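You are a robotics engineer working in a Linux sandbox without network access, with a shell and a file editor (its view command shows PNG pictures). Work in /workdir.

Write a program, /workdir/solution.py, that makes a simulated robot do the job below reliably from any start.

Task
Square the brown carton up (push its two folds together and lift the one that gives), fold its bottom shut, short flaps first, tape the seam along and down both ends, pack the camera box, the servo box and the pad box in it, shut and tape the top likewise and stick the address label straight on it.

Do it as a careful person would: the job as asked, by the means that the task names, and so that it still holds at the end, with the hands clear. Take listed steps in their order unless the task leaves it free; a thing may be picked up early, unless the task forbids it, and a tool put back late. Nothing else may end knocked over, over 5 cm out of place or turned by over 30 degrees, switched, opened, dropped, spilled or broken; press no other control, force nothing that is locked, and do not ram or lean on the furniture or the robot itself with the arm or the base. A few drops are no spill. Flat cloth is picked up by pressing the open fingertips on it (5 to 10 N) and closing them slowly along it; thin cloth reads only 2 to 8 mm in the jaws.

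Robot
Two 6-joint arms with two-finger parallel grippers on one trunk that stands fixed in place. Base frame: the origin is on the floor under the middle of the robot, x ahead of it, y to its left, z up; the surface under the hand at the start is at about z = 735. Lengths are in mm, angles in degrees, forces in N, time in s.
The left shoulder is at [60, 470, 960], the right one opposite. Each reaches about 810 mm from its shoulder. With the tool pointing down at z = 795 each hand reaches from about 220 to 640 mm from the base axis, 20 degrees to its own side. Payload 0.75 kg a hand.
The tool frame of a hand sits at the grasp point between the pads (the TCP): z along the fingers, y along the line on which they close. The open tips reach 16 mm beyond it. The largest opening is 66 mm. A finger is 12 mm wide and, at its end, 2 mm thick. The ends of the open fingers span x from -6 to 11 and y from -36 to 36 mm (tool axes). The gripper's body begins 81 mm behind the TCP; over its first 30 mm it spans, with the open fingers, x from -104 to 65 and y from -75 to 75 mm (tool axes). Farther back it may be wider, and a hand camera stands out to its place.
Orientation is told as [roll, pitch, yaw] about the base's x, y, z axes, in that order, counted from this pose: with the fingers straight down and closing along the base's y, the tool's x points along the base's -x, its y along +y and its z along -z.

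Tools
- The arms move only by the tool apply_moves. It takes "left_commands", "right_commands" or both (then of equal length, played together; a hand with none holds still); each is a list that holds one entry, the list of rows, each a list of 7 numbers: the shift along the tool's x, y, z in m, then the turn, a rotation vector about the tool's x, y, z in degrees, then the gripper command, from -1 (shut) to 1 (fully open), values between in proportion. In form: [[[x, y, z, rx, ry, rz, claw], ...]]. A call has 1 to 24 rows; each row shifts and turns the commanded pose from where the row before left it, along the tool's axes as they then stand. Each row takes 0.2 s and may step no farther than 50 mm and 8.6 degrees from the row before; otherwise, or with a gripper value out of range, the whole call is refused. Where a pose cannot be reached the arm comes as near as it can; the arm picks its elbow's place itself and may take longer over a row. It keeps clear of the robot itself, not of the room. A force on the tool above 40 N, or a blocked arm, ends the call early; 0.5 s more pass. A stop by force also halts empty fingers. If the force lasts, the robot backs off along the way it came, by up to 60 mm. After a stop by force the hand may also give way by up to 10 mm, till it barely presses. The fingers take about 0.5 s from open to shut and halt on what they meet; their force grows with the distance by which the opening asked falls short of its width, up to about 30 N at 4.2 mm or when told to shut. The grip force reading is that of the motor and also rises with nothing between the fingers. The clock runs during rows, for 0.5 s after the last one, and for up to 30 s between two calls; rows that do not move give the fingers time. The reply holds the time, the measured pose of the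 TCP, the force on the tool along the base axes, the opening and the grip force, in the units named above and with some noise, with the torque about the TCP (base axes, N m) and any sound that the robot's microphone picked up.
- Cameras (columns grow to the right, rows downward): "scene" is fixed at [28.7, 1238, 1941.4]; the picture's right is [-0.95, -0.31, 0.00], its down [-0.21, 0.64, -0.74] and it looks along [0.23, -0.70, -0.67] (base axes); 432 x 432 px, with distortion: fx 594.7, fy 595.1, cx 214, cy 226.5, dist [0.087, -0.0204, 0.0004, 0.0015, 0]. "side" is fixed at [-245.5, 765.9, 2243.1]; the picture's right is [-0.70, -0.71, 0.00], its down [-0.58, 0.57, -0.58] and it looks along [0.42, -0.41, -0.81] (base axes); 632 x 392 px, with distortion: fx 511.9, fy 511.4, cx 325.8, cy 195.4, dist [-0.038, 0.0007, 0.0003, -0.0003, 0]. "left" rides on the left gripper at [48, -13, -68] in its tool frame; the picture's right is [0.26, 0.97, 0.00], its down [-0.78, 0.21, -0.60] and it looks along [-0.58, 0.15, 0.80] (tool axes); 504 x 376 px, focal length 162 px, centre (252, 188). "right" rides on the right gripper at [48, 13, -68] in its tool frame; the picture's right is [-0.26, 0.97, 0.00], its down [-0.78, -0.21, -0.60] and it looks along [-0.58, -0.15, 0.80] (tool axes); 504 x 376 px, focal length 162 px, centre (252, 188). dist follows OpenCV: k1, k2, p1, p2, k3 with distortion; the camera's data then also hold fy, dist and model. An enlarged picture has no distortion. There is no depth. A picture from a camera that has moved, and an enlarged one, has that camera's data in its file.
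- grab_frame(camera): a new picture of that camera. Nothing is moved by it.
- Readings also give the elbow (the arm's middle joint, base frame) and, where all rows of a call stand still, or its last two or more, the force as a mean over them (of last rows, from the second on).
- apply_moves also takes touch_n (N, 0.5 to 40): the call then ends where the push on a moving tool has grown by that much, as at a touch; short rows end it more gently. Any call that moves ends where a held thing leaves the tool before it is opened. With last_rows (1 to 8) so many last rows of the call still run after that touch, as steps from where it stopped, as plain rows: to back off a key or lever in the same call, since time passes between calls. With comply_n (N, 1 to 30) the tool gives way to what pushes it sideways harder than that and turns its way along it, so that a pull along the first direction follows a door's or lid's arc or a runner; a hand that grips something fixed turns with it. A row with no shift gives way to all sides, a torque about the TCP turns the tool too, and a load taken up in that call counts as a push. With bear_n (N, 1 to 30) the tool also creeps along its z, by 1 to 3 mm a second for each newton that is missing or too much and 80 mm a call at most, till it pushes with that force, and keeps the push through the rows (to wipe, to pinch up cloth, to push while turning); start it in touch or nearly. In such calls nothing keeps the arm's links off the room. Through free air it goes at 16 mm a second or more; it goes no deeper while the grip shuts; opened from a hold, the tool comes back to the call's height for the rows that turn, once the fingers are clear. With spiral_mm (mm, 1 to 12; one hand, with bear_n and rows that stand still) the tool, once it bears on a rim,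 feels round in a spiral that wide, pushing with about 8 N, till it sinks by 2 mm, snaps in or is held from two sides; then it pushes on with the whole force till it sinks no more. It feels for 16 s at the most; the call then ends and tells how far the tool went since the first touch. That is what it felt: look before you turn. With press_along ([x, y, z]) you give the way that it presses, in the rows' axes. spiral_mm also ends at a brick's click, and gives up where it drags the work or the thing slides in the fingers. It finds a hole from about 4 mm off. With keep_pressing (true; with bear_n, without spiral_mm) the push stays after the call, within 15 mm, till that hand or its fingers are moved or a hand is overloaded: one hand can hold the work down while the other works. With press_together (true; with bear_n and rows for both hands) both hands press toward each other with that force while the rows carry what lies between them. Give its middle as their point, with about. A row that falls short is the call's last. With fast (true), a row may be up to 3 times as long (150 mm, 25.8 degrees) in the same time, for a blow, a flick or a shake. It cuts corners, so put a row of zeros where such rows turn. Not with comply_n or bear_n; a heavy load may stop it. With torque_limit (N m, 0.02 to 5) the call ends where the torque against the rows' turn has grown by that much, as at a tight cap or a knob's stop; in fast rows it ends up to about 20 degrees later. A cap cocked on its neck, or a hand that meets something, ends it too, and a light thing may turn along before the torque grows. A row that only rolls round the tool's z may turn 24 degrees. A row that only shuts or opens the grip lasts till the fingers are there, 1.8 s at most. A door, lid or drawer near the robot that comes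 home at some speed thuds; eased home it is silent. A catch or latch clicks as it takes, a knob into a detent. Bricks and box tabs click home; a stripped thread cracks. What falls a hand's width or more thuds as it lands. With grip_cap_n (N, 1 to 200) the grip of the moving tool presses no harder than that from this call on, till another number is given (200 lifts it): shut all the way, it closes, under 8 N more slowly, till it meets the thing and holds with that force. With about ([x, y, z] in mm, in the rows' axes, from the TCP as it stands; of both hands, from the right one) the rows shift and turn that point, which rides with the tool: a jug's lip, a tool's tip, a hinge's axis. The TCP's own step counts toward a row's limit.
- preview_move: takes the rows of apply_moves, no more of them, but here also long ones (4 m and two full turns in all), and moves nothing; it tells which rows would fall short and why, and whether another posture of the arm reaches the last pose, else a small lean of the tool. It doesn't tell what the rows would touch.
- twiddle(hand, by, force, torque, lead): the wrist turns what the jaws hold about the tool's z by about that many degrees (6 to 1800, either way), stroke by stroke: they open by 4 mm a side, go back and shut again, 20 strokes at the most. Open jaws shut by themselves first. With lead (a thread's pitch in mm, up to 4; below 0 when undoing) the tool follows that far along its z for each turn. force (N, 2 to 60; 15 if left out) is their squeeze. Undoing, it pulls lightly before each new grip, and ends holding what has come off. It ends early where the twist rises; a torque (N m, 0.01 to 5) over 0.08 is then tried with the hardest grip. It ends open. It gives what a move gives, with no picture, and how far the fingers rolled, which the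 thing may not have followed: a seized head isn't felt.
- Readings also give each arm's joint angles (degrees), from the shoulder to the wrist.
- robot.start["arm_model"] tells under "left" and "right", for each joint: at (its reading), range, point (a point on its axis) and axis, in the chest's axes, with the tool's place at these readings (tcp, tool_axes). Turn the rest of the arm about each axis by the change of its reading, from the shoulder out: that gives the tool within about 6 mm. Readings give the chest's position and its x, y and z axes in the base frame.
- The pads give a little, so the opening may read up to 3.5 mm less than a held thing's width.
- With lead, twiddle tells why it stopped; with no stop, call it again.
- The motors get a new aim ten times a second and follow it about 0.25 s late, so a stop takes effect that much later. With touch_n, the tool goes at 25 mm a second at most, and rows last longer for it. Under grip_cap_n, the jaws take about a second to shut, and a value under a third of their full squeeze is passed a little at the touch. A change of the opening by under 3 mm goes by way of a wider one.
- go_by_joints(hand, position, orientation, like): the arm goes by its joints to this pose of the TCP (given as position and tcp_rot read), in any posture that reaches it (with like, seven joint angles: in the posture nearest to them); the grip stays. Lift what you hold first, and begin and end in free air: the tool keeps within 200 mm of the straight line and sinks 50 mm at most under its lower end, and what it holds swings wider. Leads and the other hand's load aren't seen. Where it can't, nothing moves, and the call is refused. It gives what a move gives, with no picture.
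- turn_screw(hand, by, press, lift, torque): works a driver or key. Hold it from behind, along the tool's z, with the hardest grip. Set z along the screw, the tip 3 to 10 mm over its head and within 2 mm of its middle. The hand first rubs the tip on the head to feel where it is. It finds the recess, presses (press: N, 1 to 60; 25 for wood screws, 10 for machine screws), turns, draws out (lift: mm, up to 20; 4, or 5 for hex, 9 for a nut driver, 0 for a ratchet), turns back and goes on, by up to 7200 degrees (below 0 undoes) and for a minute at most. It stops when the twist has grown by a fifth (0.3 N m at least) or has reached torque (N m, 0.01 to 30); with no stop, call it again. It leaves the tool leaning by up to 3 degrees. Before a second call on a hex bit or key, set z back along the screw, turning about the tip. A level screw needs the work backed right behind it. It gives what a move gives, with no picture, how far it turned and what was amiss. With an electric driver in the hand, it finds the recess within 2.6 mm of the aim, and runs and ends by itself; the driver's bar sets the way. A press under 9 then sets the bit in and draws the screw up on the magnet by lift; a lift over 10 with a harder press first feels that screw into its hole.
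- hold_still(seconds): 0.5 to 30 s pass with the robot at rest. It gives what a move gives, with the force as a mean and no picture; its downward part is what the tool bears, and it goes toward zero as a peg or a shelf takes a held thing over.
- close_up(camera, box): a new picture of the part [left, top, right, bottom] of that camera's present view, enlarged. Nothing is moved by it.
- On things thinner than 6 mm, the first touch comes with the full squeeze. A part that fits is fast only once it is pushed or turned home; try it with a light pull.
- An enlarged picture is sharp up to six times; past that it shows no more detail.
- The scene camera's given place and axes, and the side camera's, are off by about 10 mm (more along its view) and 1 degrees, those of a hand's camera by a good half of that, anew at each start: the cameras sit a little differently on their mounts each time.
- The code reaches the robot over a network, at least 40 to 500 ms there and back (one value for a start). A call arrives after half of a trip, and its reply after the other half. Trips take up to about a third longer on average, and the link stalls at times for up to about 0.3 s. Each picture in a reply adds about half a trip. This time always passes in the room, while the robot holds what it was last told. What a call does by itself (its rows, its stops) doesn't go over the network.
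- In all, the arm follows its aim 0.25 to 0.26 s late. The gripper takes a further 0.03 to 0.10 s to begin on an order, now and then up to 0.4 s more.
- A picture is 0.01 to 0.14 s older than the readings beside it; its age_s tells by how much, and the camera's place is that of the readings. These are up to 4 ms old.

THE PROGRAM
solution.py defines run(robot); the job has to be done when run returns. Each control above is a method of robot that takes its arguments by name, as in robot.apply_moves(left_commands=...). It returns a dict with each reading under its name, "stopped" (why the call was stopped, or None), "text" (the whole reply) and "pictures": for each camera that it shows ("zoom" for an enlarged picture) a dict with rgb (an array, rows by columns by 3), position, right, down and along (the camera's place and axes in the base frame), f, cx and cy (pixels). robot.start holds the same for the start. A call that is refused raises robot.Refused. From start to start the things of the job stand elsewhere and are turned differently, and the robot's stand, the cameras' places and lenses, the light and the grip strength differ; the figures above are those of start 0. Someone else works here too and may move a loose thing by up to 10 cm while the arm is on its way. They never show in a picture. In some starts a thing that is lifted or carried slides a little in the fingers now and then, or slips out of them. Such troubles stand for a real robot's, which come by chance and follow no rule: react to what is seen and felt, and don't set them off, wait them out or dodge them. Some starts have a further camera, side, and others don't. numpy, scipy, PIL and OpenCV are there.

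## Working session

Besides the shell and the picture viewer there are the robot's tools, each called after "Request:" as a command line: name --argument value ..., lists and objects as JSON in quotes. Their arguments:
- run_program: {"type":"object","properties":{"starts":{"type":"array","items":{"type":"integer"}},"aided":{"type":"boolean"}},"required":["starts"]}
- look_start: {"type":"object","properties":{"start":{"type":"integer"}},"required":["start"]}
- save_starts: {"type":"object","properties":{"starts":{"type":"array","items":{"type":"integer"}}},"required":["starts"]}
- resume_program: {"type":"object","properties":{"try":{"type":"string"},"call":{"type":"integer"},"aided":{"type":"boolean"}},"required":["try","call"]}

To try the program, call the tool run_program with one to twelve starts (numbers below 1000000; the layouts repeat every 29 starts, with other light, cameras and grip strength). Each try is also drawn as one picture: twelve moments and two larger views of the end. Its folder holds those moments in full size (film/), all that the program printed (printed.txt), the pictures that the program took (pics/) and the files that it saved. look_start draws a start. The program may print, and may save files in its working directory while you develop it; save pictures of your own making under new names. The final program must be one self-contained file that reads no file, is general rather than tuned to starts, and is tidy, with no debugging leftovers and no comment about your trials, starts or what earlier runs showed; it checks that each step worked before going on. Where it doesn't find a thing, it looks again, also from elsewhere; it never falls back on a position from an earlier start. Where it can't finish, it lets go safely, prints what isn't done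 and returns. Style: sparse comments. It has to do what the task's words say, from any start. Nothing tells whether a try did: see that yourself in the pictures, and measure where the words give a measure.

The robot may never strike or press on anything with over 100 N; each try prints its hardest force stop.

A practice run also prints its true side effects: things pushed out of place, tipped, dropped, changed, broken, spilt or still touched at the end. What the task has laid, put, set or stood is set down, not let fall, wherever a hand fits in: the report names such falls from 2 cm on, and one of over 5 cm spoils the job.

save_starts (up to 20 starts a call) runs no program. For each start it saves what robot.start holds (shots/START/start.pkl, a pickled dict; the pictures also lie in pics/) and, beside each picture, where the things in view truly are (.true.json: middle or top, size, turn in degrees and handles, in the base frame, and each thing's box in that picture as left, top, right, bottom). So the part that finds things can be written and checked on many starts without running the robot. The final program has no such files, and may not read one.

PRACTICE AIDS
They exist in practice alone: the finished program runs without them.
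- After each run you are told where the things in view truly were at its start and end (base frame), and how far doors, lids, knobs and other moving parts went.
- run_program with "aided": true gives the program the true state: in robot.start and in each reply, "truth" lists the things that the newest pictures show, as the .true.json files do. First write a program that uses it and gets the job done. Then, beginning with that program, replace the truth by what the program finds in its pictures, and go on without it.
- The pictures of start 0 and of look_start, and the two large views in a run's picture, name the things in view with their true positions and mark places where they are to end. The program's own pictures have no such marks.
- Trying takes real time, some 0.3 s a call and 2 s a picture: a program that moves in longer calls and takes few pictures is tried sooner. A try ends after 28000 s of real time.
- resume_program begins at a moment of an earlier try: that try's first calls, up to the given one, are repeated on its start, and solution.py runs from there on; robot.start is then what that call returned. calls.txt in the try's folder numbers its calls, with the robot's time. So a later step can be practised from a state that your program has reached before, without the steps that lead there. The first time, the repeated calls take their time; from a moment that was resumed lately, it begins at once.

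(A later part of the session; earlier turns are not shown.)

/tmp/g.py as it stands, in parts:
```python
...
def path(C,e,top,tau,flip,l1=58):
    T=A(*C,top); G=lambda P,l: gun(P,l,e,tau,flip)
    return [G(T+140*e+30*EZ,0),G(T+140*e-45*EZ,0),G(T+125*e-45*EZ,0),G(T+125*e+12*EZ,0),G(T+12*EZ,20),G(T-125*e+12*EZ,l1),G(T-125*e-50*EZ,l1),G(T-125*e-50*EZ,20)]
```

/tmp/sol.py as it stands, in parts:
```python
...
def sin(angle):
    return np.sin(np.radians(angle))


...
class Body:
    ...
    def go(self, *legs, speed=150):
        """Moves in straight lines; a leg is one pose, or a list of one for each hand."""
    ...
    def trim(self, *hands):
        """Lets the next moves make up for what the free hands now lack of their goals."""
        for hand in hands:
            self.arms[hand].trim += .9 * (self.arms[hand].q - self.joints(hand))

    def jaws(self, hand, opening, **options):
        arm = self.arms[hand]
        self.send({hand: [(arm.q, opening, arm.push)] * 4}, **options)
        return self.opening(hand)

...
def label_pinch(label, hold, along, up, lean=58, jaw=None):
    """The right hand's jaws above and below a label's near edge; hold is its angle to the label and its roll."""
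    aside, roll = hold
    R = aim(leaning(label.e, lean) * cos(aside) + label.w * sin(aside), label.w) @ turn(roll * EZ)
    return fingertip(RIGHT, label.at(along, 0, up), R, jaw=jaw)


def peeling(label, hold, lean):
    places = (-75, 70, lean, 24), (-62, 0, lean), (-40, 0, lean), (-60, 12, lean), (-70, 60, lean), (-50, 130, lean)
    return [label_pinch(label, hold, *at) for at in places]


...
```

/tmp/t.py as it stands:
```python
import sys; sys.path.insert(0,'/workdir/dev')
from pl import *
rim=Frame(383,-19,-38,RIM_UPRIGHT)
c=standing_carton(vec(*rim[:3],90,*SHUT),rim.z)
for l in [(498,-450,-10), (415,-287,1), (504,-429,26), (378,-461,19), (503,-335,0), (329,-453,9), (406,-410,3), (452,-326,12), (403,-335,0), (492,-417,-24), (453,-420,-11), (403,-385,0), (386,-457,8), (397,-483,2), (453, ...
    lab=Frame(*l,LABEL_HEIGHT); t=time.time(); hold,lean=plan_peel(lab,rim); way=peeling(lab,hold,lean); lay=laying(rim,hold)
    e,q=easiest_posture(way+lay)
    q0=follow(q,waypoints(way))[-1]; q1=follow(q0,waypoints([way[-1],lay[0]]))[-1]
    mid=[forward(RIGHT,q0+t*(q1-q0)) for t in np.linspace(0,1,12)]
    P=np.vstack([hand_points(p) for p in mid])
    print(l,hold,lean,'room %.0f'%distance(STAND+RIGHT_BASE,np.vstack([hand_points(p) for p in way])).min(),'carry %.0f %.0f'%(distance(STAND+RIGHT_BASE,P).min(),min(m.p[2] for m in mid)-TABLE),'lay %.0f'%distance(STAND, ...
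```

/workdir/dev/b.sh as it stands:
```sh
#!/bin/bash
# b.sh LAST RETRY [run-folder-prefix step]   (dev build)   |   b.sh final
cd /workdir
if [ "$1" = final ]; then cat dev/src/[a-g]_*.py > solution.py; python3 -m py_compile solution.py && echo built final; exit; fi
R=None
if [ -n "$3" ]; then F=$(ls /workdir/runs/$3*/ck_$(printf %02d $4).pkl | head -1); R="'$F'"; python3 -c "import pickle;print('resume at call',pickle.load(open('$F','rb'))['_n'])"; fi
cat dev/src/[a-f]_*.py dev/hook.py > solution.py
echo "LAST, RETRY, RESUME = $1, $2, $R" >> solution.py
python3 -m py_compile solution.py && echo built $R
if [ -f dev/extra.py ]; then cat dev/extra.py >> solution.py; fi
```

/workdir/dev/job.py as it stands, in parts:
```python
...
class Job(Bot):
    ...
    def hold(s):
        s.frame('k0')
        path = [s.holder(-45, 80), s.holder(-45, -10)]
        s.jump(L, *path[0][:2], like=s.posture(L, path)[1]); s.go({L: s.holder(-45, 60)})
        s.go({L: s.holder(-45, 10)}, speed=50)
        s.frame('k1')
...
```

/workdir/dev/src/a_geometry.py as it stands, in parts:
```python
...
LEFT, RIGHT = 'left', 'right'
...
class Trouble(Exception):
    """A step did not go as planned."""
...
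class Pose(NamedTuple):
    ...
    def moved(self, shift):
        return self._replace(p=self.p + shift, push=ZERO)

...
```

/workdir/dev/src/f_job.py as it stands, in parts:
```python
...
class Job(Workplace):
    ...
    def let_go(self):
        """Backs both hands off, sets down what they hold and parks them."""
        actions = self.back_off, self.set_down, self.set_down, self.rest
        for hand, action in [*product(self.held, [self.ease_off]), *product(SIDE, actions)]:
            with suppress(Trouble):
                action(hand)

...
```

```bash
cd /workdir; sed -n 1,60p dev/src/d_poses.py; sed -n 268,296p dev/src/d_poses.py; cat dev/src/c_motion.py
```

```text
# ---------------------------------------------------------------- the bench

class Kind(NamedTuple):
    """A loose thing: its shape for each way it may lie, its bulk, its origin's height and the hand on its side."""
    shapes: list
    bulk: list
    z: float
    look: Look
    yaws: range
    hand: str


def box_kind(name, length, width, height):
    flat = [upright(block(length, width, height, 5), 0, 0, 0)]
    on_edge = [upright(block(length, height, width, 5), 0, 0, (width - height) / 2)]
    return Kind([flat, on_edge], flat, TABLE + height / 2, BOX_LOOKS[name], range(0, 180, 12), LEFT)


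FLAT = placed(lying_carton((0, 0, 0, 2)), np.eye(3), -TABLE * EZ)
FLAT_BULK = [upright(block(377, 253, 12, 25), 75, 0, 6)]
KINDS = {'carton': Kind([FLAT], FLAT_BULK, TABLE, FLAT_LOOK, range(-176, 0, 8), LEFT),
         'tape gun': Kind([GUN_RED], GUN_BODY, GUN_HEIGHT, GUN_LOOK, range(-180, 180, 10), RIGHT),
         'label': Kind([LABEL], FEEDER, LABEL_HEIGHT, LABEL_LOOK, range(-90, 90, 10), RIGHT),
         **{name: box_kind(name, *size) for name, size in BOXES.items()}}


def put(parts, frame):
    return placed(parts, frame.R, frame.at())


class Bench:
    """The room that things take up. Till it is mapped, the table counts as full."""

    def __init__(self):
        self.field, self.edge = None, None
        self.bulk = {'robot': STAND,
                     'unknown': [upright(block(800, 1500, 90, 100), 600, 0, 780),
                                 upright(block(400, 1500, 300, 100), 790, 0, 880)]}

    def map(self, views):
        """Where no view shows the table and no known thing lies, something stands that rises away from its foot."""
        del self.bulk['unknown']
        table = GRID + TABLE * EZ
        votes = sum(blue(view.colours(table)) * (1 if view.camera in SIDE else 2) for view in views)
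        profile = np.median(votes[:, np.abs(GRID[0, :, 1]) < 450], axis=1)
        self.edge = GRID[(profile > .35 * profile.max()).argmax(), 0, 0]
        taken = (votes < 2) & (self.gap(table + 15 * EZ) > 25) & (GRID[..., 0] > self.edge + 20)
        taken = ndimage.binary_opening(taken, iterations=2, border_value=1)
        height = taken * np.minimum(25 + 2 * CELL * ndimage.distance_transform_edt(taken), 280)
        self.field = ndimage.distance_transform_edt(height[::2, ::2, None] <= np.arange(0, 400, 2 * CELL), 2 * CELL)

    def gap(self, points, *ignored):
        gaps = distance([part for name, parts in self.bulk.items() if name not in ignored for part in parts], points)
        if self.field is None:
            return gaps
        cells = np.moveaxis(points - GRID[0, 0] - TABLE * EZ, -1, 0) / (2 * CELL)
        return np.minimum(gaps, ndimage.map_coordinates(self.field, cells, order=1, mode='nearest') - CELL)


# ---------------------------------------------------------------- poses
    return within_reach(Pose(LEFT, rim.at(-10, 0, 115), turn((rim.yaw + 90) * EZ) @ DOWN, 66))


LABEL_SEAT = 0, -32
# The fingertips' way from the label's seat: along, up, lean and opening.
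LAYING = ((-22, 130), (-22, 80), (-25, 55), (-34, 37, 55), (-37, 24, 52), (-38, 18, 50), (-38, 17, 50, 10),
          (-60, 18, 50), (-72, 24, 50), (-72, 80, 50))


def label_seat(rim):
    return rim.shifted(*LABEL_SEAT).raised(CARD / 2)


def label_pinch(label, hold, along, up, lean=58, jaw=None):
    """The right hand's jaws above and below a label's near edge; hold is its angle to the label and its roll."""
    aside, roll = hold
    R = aim(leaning(label.e, lean) * cos(aside) + label.w * sin(aside), label.w) @ turn(roll * EZ)
    return fingertip(RIGHT, label.at(along, 0, up), R, jaw=jaw)


def peeling(label, hold, lean):
    places = (-75, 70, lean, 24), (-62, 0, lean), (-40, 0, lean), (-60, 12, lean), (-70, 60, lean), (-50, 130, lean)
    return [label_pinch(label, hold, *at) for at in places]


def laying(rim, hold):
    return [label_pinch(label_seat(rim), hold, *at) for at in LAYING]


# ---------------------------------------------------------------- motion

GIVE = vec(.35, .28, .12, .8, .3, 4)  # degrees per N m
DETOURS = (12, 0), (25, 0), (12, 25), (25, 25), (25, 50), (40, 50)


def claw(opening):
    return float(np.clip(opening / 33 - 1, -1, 1))


def between(q0, q1, step):
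    count = int(np.abs(q1 - q0).max() / step) + 1
    return [q0 + t * (q1 - q0) for t in np.arange(1, count + 1) / count]


class Arm:
    """Turns true joint angles into commands that allow for the joints' offsets, sag and friction."""

    def __init__(self, hand, rig):
        self.hand, self.rig = hand, rig
        self.jaw, self.weight, self.contact = 66, 0, TIP
        self.way = np.zeros(6)

    def restart(self, q, command):
        self.q, self.command, self.trim, self.push = q, command, np.zeros(6), ZERO

    @property
    def goal(self):
        return forward(self.hand, self.q)._replace(jaw=self.jaw, push=self.push)

    def solve(self, pose, near):
        q = inverse(pose, near)
        if headroom(q) < 0 or norm(forward(self.hand, q).p - pose.p) > 2:
            raise Trouble(f'the {self.hand} hand cannot reach {pose.p.round()}')
        return q

    def corrected(self):
        p, R, axes, pivots = chain(self.hand, self.q)
        own, load = levers(self.hand, self.q), torques(axes, pivots, p + 60 * R[:, 0], -self.weight * EZ)
        sag = own * vec(0, 1.05, .5, 5, 3, 0) + vec(.04, .2, .1, 0, -.08, .1) + GIVE * load
        friction = vec(.22, .4 + .75 * abs(own[1]) + .13 * abs(load[1]), .5, .22, .32, .3)
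        lead = GIVE * torques(axes, pivots, p + R @ self.contact, self.push)
        q = self.q - self.rig[self.hand][6:] - sag + friction * self.way + self.trim + lead
        return np.clip(q, LOWEST + .3, HIGHEST - .3)

    def row(self, q, jaw, push):
        self.way = np.clip(self.way + (q - self.q) / .15, -1, 1)
        self.trim *= np.exp(-np.abs(q - self.q) / 10)
        self.q, self.jaw, self.push = q, jaw, push
        was, to = self.command, forward(self.hand, self.corrected())
        shift, swing = was.R.T @ (to.p - was.p), turn_between(was.R, to.R)
        shift, swing = shift / max(1, norm(shift) / 49.5), swing / max(1, norm(swing) / 8.55)
        self.command = Pose(self.hand, was.p + was.R @ shift, was.R @ turn(swing))
        return [*(shift / 1000).tolist(), *swing.tolist(), claw(jaw)]


class Body:
    """The robot's arms and cameras."""

    def __init__(self, robot):
        self.robot, self.reply, self.heard = robot, robot.start, []
        pictures = robot.start['pictures']
        self.rig = Rig(dict.fromkeys([*SIDE, *pictures]))
        self.fixed = [View(self.rig, camera, pictures[camera]) for camera in pictures if camera not in SIDE]
        self.arms = {hand: Arm(hand, self.rig) for hand in SIDE}
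        self.restart()

    def call(self, control, **arguments):
        try:
            reply = getattr(self.robot, control)(**arguments)
        except self.robot.Refused as refusal:
            raise Refusal(str(refusal))
        self.reply = {**self.reply, **reply}
        for sounds in re.findall(r'heard: (.*)', reply['text']):
            self.heard += re.findall(r'\w+', sounds)
        return reply

    def reading(self, hand):
        R = Rotation.from_euler('xyz', self.reply[hand + '_tcp_rot'], degrees=True).as_matrix() @ DOWN
        return Pose(hand, vec(*self.reply[hand + '_position']), R)

    def read_joints(self, hand):
        return inverse(self.reading(hand), np.delete(vec(*self.reply[hand + '_joint angles']), 2))

    def joints(self, hand):
        return self.read_joints(hand) + self.rig[hand][6:]

    def pose(self, hand):
        return forward(hand, self.joints(hand))

    def opening(self, hand):
        return self.reply[hand + '_opening']

    def restart(self):
        for hand, arm in self.arms.items():
            arm.restart(self.joints(hand), self.reading(hand))

    def check(self, hands):
        if self.reply['stopped']:
            self.restart()
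            raise Trouble(self.reply['stopped'])
        for hand in hands:
            if norm(self.pose(hand).p - self.arms[hand].goal.p) > 35:
                raise Trouble(f'the {hand} hand is held back')

    def send(self, tracks, **options):
        for i in range(0, max(map(len, tracks.values())), 24):
            rows = {hand + '_commands': [[self.arms[hand].row(*step) for step in track[i:i + 24]]]
                    for hand, track in tracks.items()}
            self.call('apply_moves', **rows, **options)
            self.check(tracks)

    def go(self, *legs, speed=150):
        """Moves in straight lines; a leg is one pose, or a list of one for each hand."""
        legs = [[leg] if isinstance(leg, Pose) else leg for leg in legs]
        now = {pose.hand: self.arms[pose.hand].goal for leg in legs for pose in leg}
        joints, tracks = {hand: self.arms[hand].q for hand in now}, {hand: [] for hand in now}
        for leg in legs:
            to = {**now, **{pose.hand: pose.opened(now[pose.hand].jaw) if pose.jaw is None else pose for pose in leg}}
            count = 1 + int(max(max(was.strides(to[hand], .2 * speed, min(7, speed / 12)),
                                    norm(to[hand].push - was.push) / 4) for hand, was in now.items()))
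            for t in np.arange(1, count + 1) / count:
                solved = {hand: self.arms[hand].solve(now[hand].toward(to[hand], t), joints[hand]) for hand in now}
                rows = 1 + int(max(np.abs(solved[hand] - joints[hand]).max() for hand in now) / 10)
                for (hand, was), k in product(now.items(), np.arange(1, rows + 1) / rows):
                    push = was.push + t * (to[hand].push - was.push)
                    tracks[hand].append((joints[hand] + k * (solved[hand] - joints[hand]), to[hand].jaw, push))
                joints = solved
            now = to
        self.send(tracks)

    def swing(self, hand, *stops):
        """Moves by the joints through postures, smoothly enough for a load."""
        track = [self.arms[hand].q]
        for q in stops:
            poses = [forward(hand, track[-1] + t * (q - track[-1])) for t in np.linspace(0, 1, 9)]
            rows = 8 * max(a.strides(b, 40, 7.5) for a, b in zip(poses, poses[1:]))
            track += between(track[-1], q, min(10, np.abs(q - track[-1]).max() / (rows + 1) + .01))
        self.send({hand: [(q, self.arms[hand].jaw, ZERO) for q in track[1:]]})

    def jump(self, hand, q):
        arm = self.arms[hand]
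        was = dict(vars(arm))
        arm.way = np.sign(q - self.joints(hand))
        arm.restart(q, None)
        like = arm.corrected()
        arm.command = forward(hand, like)
        angles = Rotation.from_matrix(arm.command.R @ DOWN).as_euler('xyz', degrees=True)
        try:
            self.call('go_by_joints', hand=hand, position=arm.command.p.tolist(), orientation=angles.tolist(),
                      like=np.insert(like, 2, 0).tolist())
        except Refusal:
            vars(arm).update(was)
            return False
        self.check([hand])
        return True

    def travel(self, hand, goal, gap):
        """Moves the empty hand to a posture, by a detour where the direct way passes too near to things."""
        arm, other = self.arms[hand], self.arms[OTHER[hand]].goal
        start, other_hand = arm.q, placed(GRIPPER, other.R, other.p)

        def room(joints):
            points = np.vstack([hand_points(forward(hand, q).opened(arm.jaw)) for q in joints])
            return min(gap(points).min(), distance(other_hand, points).min() - 15, points[:, 2].min() - TABLE)

        routes = [[goal]] + [[q - vec(out, lift, 0, 0, 0, 0) for q in (start, goal)] + [goal] for lift, out in DETOURS]
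        wanted, rated = min(30, .8 * room([start, goal]) - 2), []
        for route in routes:
            rated.append((room([q for a, b in zip([start] + route, route) for q in between(a, b, 4)]), route))
            if rated[-1][0] >= wanted:
                break
        for stop in max(rated, key=lambda r: r[0])[1]:
            there = np.abs(stop - arm.q).max() < .5
            for stride in 100, 360, 40:
                there = there or all(self.jump(hand, q) for q in between(arm.q, stop, stride))
            if not there:
                self.swing(hand, stop)

    def trim(self, *hands):
        """Lets the next moves make up for what the free hands now lack of their goals."""
        for hand in hands:
            self.arms[hand].trim += .9 * (self.arms[hand].q - self.joints(hand))

    def jaws(self, hand, opening, **options):
        arm = self.arms[hand]
        self.send({hand: [(arm.q, opening, arm.push)] * 4}, **options)
        return self.opening(hand)

    def wait(self, seconds):
        self.call('hold_still', seconds=seconds)

    def view(self, hand):
        picture = self.call('grab_frame', camera=hand)['pictures'][hand]
        return View(self.rig, hand, picture, self.read_joints(hand))

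    def look(self, point, radius, hands=SIDE):
        """Views from the hands, and of the place from each fixed camera that has it in its picture."""
        views = [self.view(hand) for hand in hands]
        for wide in self.fixed:
            wide.place(np.zeros(6))
            pixel, depth = wide.project(point)
            low, high = (np.clip(pixel + k * radius * wide.focal / depth, 0, wide.size) for k in (-1, 1))
            if (high - low).min() > 30:
                zoom = self.call('close_up', camera=wide.camera, box=[int(v) for v in (*low, *high)])
                views.append(View(self.rig, wide.camera, zoom['pictures']['zoom']))
        return views
```

```bash
cd /workdir; python3 - <<'E'
import sys; sys.path.insert(0,'dev'); from sub import sub
sub('d','''    places = (-75, 70, lean, 24), (-62, 0, lean), (-40, 0, lean), (-60, 12, lean), (-70, 60, lean), (-50, 130, lean)
    return [label_pinch(label, hold, *at) for at in places]
''','''    """The more the fingers slant, the farther they have to keep from the feeder's lip."""
    pinch = min(-40, -32 - 8.5 * sin(hold[0]) / sin(lean))
    places = (-62, 0), (pinch, 0), (pinch - 15, 12), (-58, 60), (-45, 130)
    return [label_pinch(label, hold, -62, 70, lean, 53 - lean / 2)] + [label_pinch(label, hold, *at, lean) for at in places]
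''')
sub('e','''(58, 46, 36, 28)''','''(58, 46, 36)''')
sub('e','''.4 * aside - .1 * lean''','''.4 * aside - .3 * lean''')
E
dev/b.sh 18 1; python3 /tmp/t.py
```

```text
built None
(498, -450, -10) (40, 0) 58 room 54 carry 71 211 lay 6 ease 21 [-21.  11. 146. -67. -55. 135.] [  98.   22.  -41.  181.  -12. -108.] 0.2s
(415, -287, 1) (55, 0) 58 room 16 carry 33 209 lay -4 ease 24 [  1.  14. 154. -64. -66. 129.] [ 75.  18. -37. 153.   8. -83.] 0.2s
(504, -429, 26) (40, 180) 58 room 127 carry 111 212 lay 8 ease 20 [ -28.   25.  117. -112.  -76.  -30.] [ 104.    5.  -15.  215.   17. -115.] 0.2s
(378, -461, 19) (40, 0) 58 room 26 carry 56 211 lay 6 ease 17 [ -47.   14.  141. -119.  -77.  136.] [ 122.   20.  -38.  221.   20. -103.] 0.2s
(503, -335, 0) (40, 0) 58 room 66 carry 83 211 lay 6 ease 20 [ -1.  12. 144. -58. -51. 134.] [  79.   21.  -39.  173.  -18. -106.] 0.2s
(329, -453, 9) (70, 0) 58 room 4 carry 33 207 lay -9 ease 7 [ -49.   26.  137. -131.  -91.  133.] [116.   2. -13. 178.  50. -55.] 0.2s
(406, -410, 3) (40, 0) 58 room 6 carry 19 211 lay 6 ease 18 [-31.   5. 157. -87. -64. 131.] [ 106.   32.  -52.  196.    0. -106.] 0.2s
(452, -326, 12) (40, 0) 58 room 51 carry 67 211 lay 6 ease 20 [ -9.  10. 147. -77. -59. 136.] [  85.   23.  -42.  188.   -7. -108.] 0.2s
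(403, -335, 0) (55, 0) 58 room 7 carry 24 209 lay -4 ease 22 [-14.  13. 156. -77. -69. 128.] [ 88.  20. -39. 164.  14. -84.] 0.2s
(492, -417, -24) (40, 0) 58 room 27 carry 41 211 lay 6 ease 23 [  2.   7. 154. -23. -48. 120.] [ 78.  29. -50. 139. -30. -89.] 0.2s
(453, -420, -11) (40, 0) 58 room -0 carry 17 211 lay 6 ease 21 [-16.   5. 157. -58. -56. 128.] [  94.   31.  -52.  174.  -15. -104.] 0.2s
(403, -385, 0) (55, 0) 58 room 28 carry 44 209 lay -4 ease 20 [-28.  14. 152. -91. -72. 131.] [101.  18. -35. 176.  21. -85.] 0.2s
(386, -457, 8) (40, 0) 58 room 13 carry 44 211 lay 6 ease 17 [ -46.    9.  150. -107.  -71.  134.] [ 121.   26.  -46.  212.   12. -105.] 0.2s
(397, -483, 2) (40, 0) 58 room 16 carry 50 211 lay 6 ease 16 [ -49.    9.  150. -104.  -70.  134.] [ 123.   26.  -46.  209.   10. -105.] 0.2s
(453, -485, 0) (40, 0) 58 room 55 carry 89 211 lay 6 ease 20 [-39.  13. 143. -95. -66. 139.] [ 114.   20.  -39.  202.    4. -109.] 0.2s
(407, -371, -20) (70, 0) 46 room 1 carry 18 207 lay -9 ease 16 [-17.  18. 156. -74. -75. 138.] [ 88.  15. -30. 131.  22. -69.] 0.2s
(360, -450, -20) (70, 0) 58 room -12 carry 6 207 lay -9 ease 11 [ -48.   21.  157. -102.  -80.  122.] [116.  12. -32. 152.  35. -53.] 0.2s
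(329, -453, -20) (70, 0) 58 room -43 carry -23 207 lay -9 ease 7 [ -58.   21.  160. -110.  -79.  119.] [125.  14. -35. 159.  38. -50.] 0.2s
(329, -400, 0) (70, 0) 58 room -15 carry 4 207 lay -9 ease 15 [ -42.   22.  152. -116.  -82.  126.] [110.  10. -27. 164.  41. -53.] 0.2s
(360, -400, -10) (70, 0) 58 room -4 carry 14 207 lay -9 ease 15 [ -37.   21.  156. -101.  -80.  123.] [105.  11. -30. 151.  35. -53.] 0.2s
(330, -480, 20) (55, 0) 58 room 10 carry 46 209 lay -4 ease 8 [ -53.   22.  133. -135.  -90.  135.] [125.   6. -18. 212.  46. -80.] 0.2s
```

```bash
cd /workdir; python3 - <<'E'
import sys; sys.path.insert(0,'dev'); from sub import sub
sub('d','''    places = (-62, 0), (pinch, 0), (pinch - 15, 12), (-58, 60), (-45, 130)
    return [label_pinch(label, hold, -62, 70, lean, 53 - lean / 2)] + [label_pinch(label, hold, *at, lean) for at in places]
''','''    places = (-62, 70, 53 - lean / 2), (-62, 0, None), (pinch, 0, None), (pinch - 15, 12, 0), (-58, 60, 0), (-45, 130, 0)
    return [label_pinch(label, hold, along, up, lean, jaw) for along, up, jaw in places]
''')
sub('d','''    places = (-62, 70, 53 - lean / 2), (-62, 0, None), (pinch, 0, None), (pinch - 15, 12, 0), (-58, 60, 0), (-45, 130, 0)
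''','''    gap = 53 - lean / 2
    places = (-62, 70, gap), (-62, 0, gap), (pinch, 0, gap), (pinch - 15, 12, 0), (-58, 60, 0), (-45, 130, 0)
''')
sub('f','''        _, before, pinch, *away = peeling(label, hold, lean)
        self.go(before)
        self.trim(RIGHT)
        self.go(pinch, speed=40)
        self.jaws(RIGHT, 0)
        self.go(*away[:2], speed=40)
''','''        above, before, pinch, *away = peeling(label, hold, lean)
        self.go(before)
        self.trim(RIGHT)
        for back in 0, 2, 4:
            self.go(pinch.moved(-back * label.e), speed=40)
            if self.jaws(RIGHT, 0) < 4:
                break
            self.jaws(RIGHT, pinch.jaw)
        else:
            self.go(before, above, speed=60)
            raise Trouble('the fingers do not close on the label')
        self.go(*away[:2], speed=40)
''')
E
grep -n "def moved" -A4 dev/src/a_geometry.py; dev/b.sh 18 1; python3 /tmp/t.py | cut -c1-80; grep -h "label" runs/105_start5/log.txt | head -20; cat dev/hook.py | head -120
```

```text
120:    def moved(self, shift):
121-        return self._replace(p=self.p + shift, push=ZERO)
122-
123-    def toward(self, other, share):
124-        swing = share * turn_between(self.R, other.R)
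built None
(498, -450, -10) (40, 0) 58 room 54 carry 71 211 lay 6 ease 21 [-21.  11. 146. -
(415, -287, 1) (55, 0) 58 room 16 carry 33 209 lay -4 ease 24 [  1.  14. 154. -6
(504, -429, 26) (40, 180) 58 room 127 carry 111 212 lay 8 ease 20 [ -28.   25.  
(378, -461, 19) (40, 0) 58 room 26 carry 56 211 lay 6 ease 17 [ -47.   14.  141.
(503, -335, 0) (40, 0) 58 room 66 carry 83 211 lay 6 ease 20 [ -1.  12. 144. -58
(329, -453, 9) (70, 0) 58 room 4 carry 33 207 lay -9 ease 7 [ -49.   26.  137. -
(406, -410, 3) (40, 0) 58 room 6 carry 19 211 lay 6 ease 18 [-31.   5. 157. -87.
(452, -326, 12) (40, 0) 58 room 51 carry 67 211 lay 6 ease 20 [ -9.  10. 147. -7
(403, -335, 0) (55, 0) 58 room 7 carry 24 209 lay -4 ease 22 [-14.  13. 156. -77
(492, -417, -24) (40, 0) 58 room 27 carry 41 211 lay 6 ease 23 [  2.   7. 154. -
(453, -420, -11) (40, 0) 58 room -0 carry 17 211 lay 6 ease 21 [-16.   5. 157. -
(403, -385, 0) (55, 0) 58 room 28 carry 44 209 lay -4 ease 20 [-28.  14. 152. -9
(386, -457, 8) (40, 0) 58 room 13 carry 44 211 lay 6 ease 17 [ -46.    9.  150. 
(397, -483, 2) (40, 0) 58 room 16 carry 50 211 lay 6 ease 16 [ -49.    9.  150. 
(453, -485, 0) (40, 0) 58 room 55 carry 89 211 lay 6 ease 20 [-39.  13. 143. -95
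(407, -371, -20) (70, 0) 46 room 1 carry 18 207 lay -9 ease 16 [-17.  18. 156. -
(360, -450, -20) (70, 0) 58 room -12 carry 6 207 lay -9 ease 11 [ -48.   21.  15
(329, -453, -20) (70, 0) 58 room -43 carry -23 207 lay -9 ease 7 [ -58.   21.  1
(329, -400, 0) (70, 0) 58 room -15 carry 4 207 lay -9 ease 15 [ -42.   22.  152.
(360, -400, -10) (70, 0) 58 room -4 carry 14 207 lay -9 ease 15 [ -37.   21.  15
(330, -480, 20) (55, 0) 58 room 10 carry 46 209 lay -4 ease 8 [ -53.   22.  133.
   find label (328 -450 8.7) TRUE [333.0, -451.0, 810.0] -81.0 tilt 0
===== 18 stick the label on, call 646, 975s, cpu 30
   label_on None TRUE [333.0, -451.0, 810.0] -81.0 tilt 0
   find label (325 -456 8.7) TRUE [333.0, -451.0, 810.0] -81.0 tilt 0
   find label (329 -453 8.7) TRUE [333.0, -451.0, 810.0] -81.0 tilt 0
   label_on [ -2.9 -28.4   0.7] TRUE [365.0, -31.0, 840.0] -125.0 tilt 0
   label_on [ -3.  -28.5   0.6] TRUE [365.0, -32.0, 840.0] -125.0 tilt 0


# ---- development wrapper ----
import pickle, traceback, time, json
from PIL import Image
np.set_printoptions(precision=1, suppress=True, linewidth=220)
def log(*a):
    with open('log.txt', 'a') as f: print(*a, file=f)
def short(v):
    if isinstance(v, Frame): return '(%.0f %.0f %.1f)' % v[:3]
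    if isinstance(v, np.ndarray): return str(v)
    return str(v)
STATE = dict(n=0, pics=0, T={})
_call = Body.call
def call(self, control, **kw):
    t = time.time()
    try: r = _call(self, control, **kw)
    except Trouble as e: log('   REFUSED', control, str(e)[:200]); raise
    STATE['n'] += 1
    for th in r.get('truth') or []: STATE['T'][th['name'].replace('brown carton ', '')] = dict(th, n=STATE['n'])
    if control in ('apply_moves', 'go_by_joints'):
        hands = [kw['hand']] if 'hand' in kw else [h for h in SIDE if h + '_commands' in kw]
        heard = re.findall(r'heard: (.*)', r['text']); s = ''
        for h in hands:
            p, g = self.pose(h), self.arms[h].goal
            s += ' %s %s e%s r%.1f F%s o%.1f' % (h[0], g.p.round().astype(int), p.p - g.p, norm(turn_between(p.R, g.R)), np.round(r[h + '_force']).astype(int), self.opening(h))
        log('  .', STATE['n'], '%.0fs' % r['time_s'], control[0], s, ('HEARD ' + ','.join(heard)) if heard else '', ('STOP ' + r['stopped'][:150]) if r['stopped'] else '', ('REACH ' + ' '.join(l for l in r['text'].split('\n') if 'reach' in l)[:160]) if 'reach' in r['text'] else '')
    return r
Body.call = call
def truth(name):
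    T = STATE['T']; t = T.get({'carton': 'brown carton', 'tape gun': 'red tape gun', 'label': 'address label'}.get(name, name))
    if not t or STATE['n'] - t['n'] > 6: return ''
    out = 'TRUE %s %s tilt %s' % (t['centre'], t['yaw'], t['tilt'])
    if name == 'carton':
        if t['tilt'] > 60 and 'left wall' in T:
            yaw = t['yaw']; sg = -1 if yaw > 45 else 1; f = Frame(*t['centre'][:2], yaw - 180 * (sg < 0)); th = T['left wall']['now']
            out = 'TRUE (%.0f %.0f %.0f) z%.0f' % (*f.at(sg * 76.75 * cos(th), 76.75 * sin(th))[:2], f.yaw, t['centre'][2])
        out += ' ' + ' '.join('%s%s=%.0f' % (k[0], k.split()[1][0].upper(), v['now']) for k, v in sorted(T.items()) if 'now' in v and 'punch' not in k and (abs(v['now']) > 2 and 'flap' in k or k == 'left wall') and STATE['n'] - v['n'] < 7)
    return out
_fit = fit
def fit(views, shape, look, guess, spread, *a):
    x, support = _fit(views, shape, look, guess, spread, *a)
    STATE.setdefault('fits', []).append((views, shape(x), look, support, x))
    if len(views) < 9: log('     fit', x, (support * 100).astype(int))
    else: log('     fit', x, (support * 100).astype(int), views[0].rig.values)
    return x, support
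def picture(tag):
    fits = STATE.pop('fits', [])
    if not fits: return
    views, parts, look, support, x = max([f for f in fits if f[0] is fits[-1][0]], key=lambda f: f[3].sum())
    ims = []
    for v in views[:4]:
        k = 480 / v.size[0]; im = cv2.resize(np.clip(v.rgb, 0, 255).astype('u1'), None, fx=k, fy=k, interpolation=cv2.INTER_AREA)
        v.place(np.zeros(6)); i, uv, n, z = v.outline(parts); ok = v.match(parts, look, 3)[0]
        for j, p in zip(i, uv): cv2.circle(im, tuple((((p + .5) * k - .5) * 16).astype(int).tolist()), 16, (0, 255, 0) if j in ok else (255, 0, 255), -1, cv2.LINE_AA, 4)
        ims.append(np.pad(im[:480], ((0, max(0, 480 - len(im))), (0, 0), (0, 0))))
    Image.fromarray(np.hstack(ims)).save('v%04d_%s.jpg' % (STATE['n'], tag.replace(' ', '_')), quality=85)
def traced(cls, method, show):
    f = getattr(cls, method)
    def g(self, *a, **k):
        try: out = f(self, *a, **k)
        except Trouble as e:
            log('   TROUBLE in', method, str(e)[:200]); picture(method + '_failed'); raise
        show(self, out, *a); return out
    setattr(cls, method, g)
traced(Workplace, 'find', lambda s, o, name, *a: (log('   find', name, short(o), truth(name)), picture(name)))
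traced(Workplace, 'locate', lambda s, o, *a: (log('   locate', short(o), np.array(s.flaps), truth('carton')), picture('carton')))
traced(Workplace, 'locate_lying', lambda s, o, *a: (log('   lying', short(o), '%.1f' % s.shear, truth('carton')), picture('lying')))
traced(Workplace, 'gun_grip', lambda s, o, *a: (log('   in_hand', 'sag %.1f' % sag(o), o.p, 'force', s.reply['right_gripper_force'], [f[3].round(2).tolist() for f in STATE.get('fits', [])][-12:]), picture('inhand')))
traced(Job, 'label_on', lambda s, o, *a: (log('   label_on', o, truth('label')), picture('label')))
traced(Job, 'calibrate', lambda s, o: (log('   calibrated', short(s.places['carton']), truth('carton')), picture('cal')))
traced(Job, 'survey', lambda s, o: log('   plan', short(s.station), short(s.gun_rest), 'edge', s.bench.edge))
for _n in ('plan_flat', 'plan_box'):
    def _w(f, n):
        def g(*a):
            o = f(*a); log('   ' + n, a[1] if n == 'plan_box' else '', short(o)); return o
        return g
    globals()[_n] = _w(globals()[_n], _n)
_sc = strip_contrast
def strip_contrast(view, *a):
    o = _sc(view, *a); STATE.setdefault('sc', []).append(int(o * 1000)); return o
traced(Job, 'is_taped', lambda s, o: log('   is_taped', o, np.reshape(STATE.pop('sc', [0] * 5), (5, -1)).tolist()))
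traced(Job, 'is_bottom_up', lambda s, o: log('   is_bottom_up', o, np.reshape(STATE.pop('sc', [0] * 5), (5, -1)).tolist()))
traced(Workplace, 'come_to_carton', lambda s, o, *a: (log('   come_to', short(s.carton), STATE['fits'][-1][4] if STATE.get('fits') else '', STATE['fits'][-1][3].round(2).tolist() if STATE.get('fits') else ''), picture('come')))
_ip = Job.is_packed
def is_packed(self, name):
    rim = self.carton; v = self.view(LEFT); floor = vec(*[rim.at(*at, FLOOR + 32 - rim.z) for at in product(range(-100, 101, 5), range(-65, 66, 5))])
    log('   packed shares', name, {k: round(float(KINDS[k].look.colour(v.colours(floor)).mean()), 3) for k in BOXES}); Image.fromarray(v.rgb.astype('u1')).save('v%04d_packed.jpg' % STATE['n'])
    view, self.view = self.view, lambda hand: v
    try: return _ip(self, name)
    finally: del self.view
Job.is_packed = is_packed
import os
def slow(n, cams=(), point=None, radius=200):
    """split moves into n-row calls, with pictures"""
    send = Body.send
    def g(self, tracks):
        for i in range(0, max(map(len, tracks.values())), n):
            send(self, {h: t[i:i + n] for h, t in tracks.items()})
            ims = []
            for c in cams:
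                if c in SIDE: ims.append(self.view(c).rgb)
            if any(c not in SIDE for c in cams): ims += [v.rgb for v in self.look(point if point is not None else self.pose(list(tracks)[-1]).p, radius, ()) if v.camera in cams]
            if ims:
                Image.fromarray(np.hstack([cv2.resize(np.clip(im, 0, 255).astype('u1'), (int(im.shape[1] * 376 / im.shape[0]), 376)) for im in ims])).save('s%04d.jpg' % STATE['n'], quality=85)
                log('      ', truth('carton'))
    Body.send = g
    return lambda: setattr(Body, 'send', send)
def run(robot):
    job = Job(robot); first = 0
    if RESUME:
        ck = pickle.load(open(RESUME, 'rb')); first = ck.pop('_i'); STATE['n'] = ck.pop('_n')
        job.rig.slots, job.rig.spread, job.rig.values = ck.pop('_rig')
        job.fixed = []
        for d in ck.pop('_fixed'): v = View.__new__(View); vars(v).update(d, rig=job.rig); job.fixed.append(v)
        for h, d in ck.pop('_arms').items(): d['command'] = Pose(*d['command']); vars(job.arms[h]).update(d)
        b = ck.pop('_bench'); job.bench.field, job.bench.edge = b[:2]; job.bench.bulk = {}
        for k, parts in b[2].items():
            job.bench.bulk[k] = []
            for d, R, t in parts: s = Solid.__new__(Solid); vars(s).update(d); job.bench.bulk[k].append((s, R, t))
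```

```bash
cd /workdir; python3 - <<'E'
import sys; sys.path.insert(0,'dev'); from sub import sub
sub('f','''            except Trouble:
                self.let_go()
                if not tries_left:
                    raise
''','''            except Trouble as trouble:
                self.let_go()
                if not tries_left:
                    raise
                print(f'Trying the step again, as {trouble}.')
''')
E
sed -n 120,200p dev/hook.py; dev/b.sh 18 1; awk 'length>120 {print FILENAME": "FNR}' dev/src/*.py; ls dev/extra.py
```

```text
            for d, R, t in parts: s = Solid.__new__(Solid); vars(s).update(d); job.bench.bulk[k].append((s, R, t))
        un = lambda v: Frame(*v[1:]) if isinstance(v, tuple) and len(v) and isinstance(v[0], str) and v[0] == 'F' else {k: un(x) for k, x in v.items()} if isinstance(v, dict) else v
        vars(job).update(un(ck))
        job.held = {h: (n, Grip(*g) if isinstance(g, tuple) else g) for h, (n, g) in job.held.items()}
    steps = job.steps()
    for i, (name, step, *args) in list(enumerate(steps))[first:LAST + 1]:
        log('===== %d %s, call %d, %.0fs, cpu %.0f' % (i, name, STATE['n'], job.reply['time_s'], time.process_time()))
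        def logged(*a):
            try: return step(*a)
            except Trouble as e: log('   TROUBLE', str(e)[:200], [f'{f.name}:{f.lineno}' for f in traceback.extract_tb(e.__traceback__)][1:4]); picture('trouble'); raise
        try: job.attempt(logged, *args) if RETRY else logged(*args)
        except Trouble: log('===== FAILED', name); return
        except Exception: log('===== CRASH', traceback.format_exc()); return
        picture('end%d' % i)
        pk = lambda v: ('F', *map(float, v)) if isinstance(v, Frame) else {k: pk(x) for k, x in v.items()} if isinstance(v, dict) else v
        ck = pk({k: v for k, v in vars(job).items() if k not in ('robot', 'reply', 'rig', 'fixed', 'arms', 'bench', 'carton_views')})
        ck['held'] = {h: (n, tuple(g) if isinstance(g, Grip) else g) for h, (n, g) in job.held.items()}
        ck.update(_i=i + 1, _n=STATE['n'], _rig=(job.rig.slots, job.rig.spread, job.rig.values), _fixed=[{k: x for k, x in vars(v).items() if k != 'rig'} for v in job.fixed],
                  _arms={h: {k: tuple(x) if k == 'command' else x for k, x in vars(a).items() if k != 'rig'} for h, a in job.arms.items()},
                  _bench=(job.bench.field.astype('f4'), job.bench.edge, {k: [(vars(s), R, t) for s, R, t in p] for k, p in job.bench.bulk.items()}))
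        pickle.dump(ck, open('ck_%02d.pkl' % (i + 1), 'wb'))
    log('===== END call %d, %.0fs' % (STATE['n'], job.reply['time_s']))
built None
ls: cannot access 'dev/extra.py': No such file or directory
```

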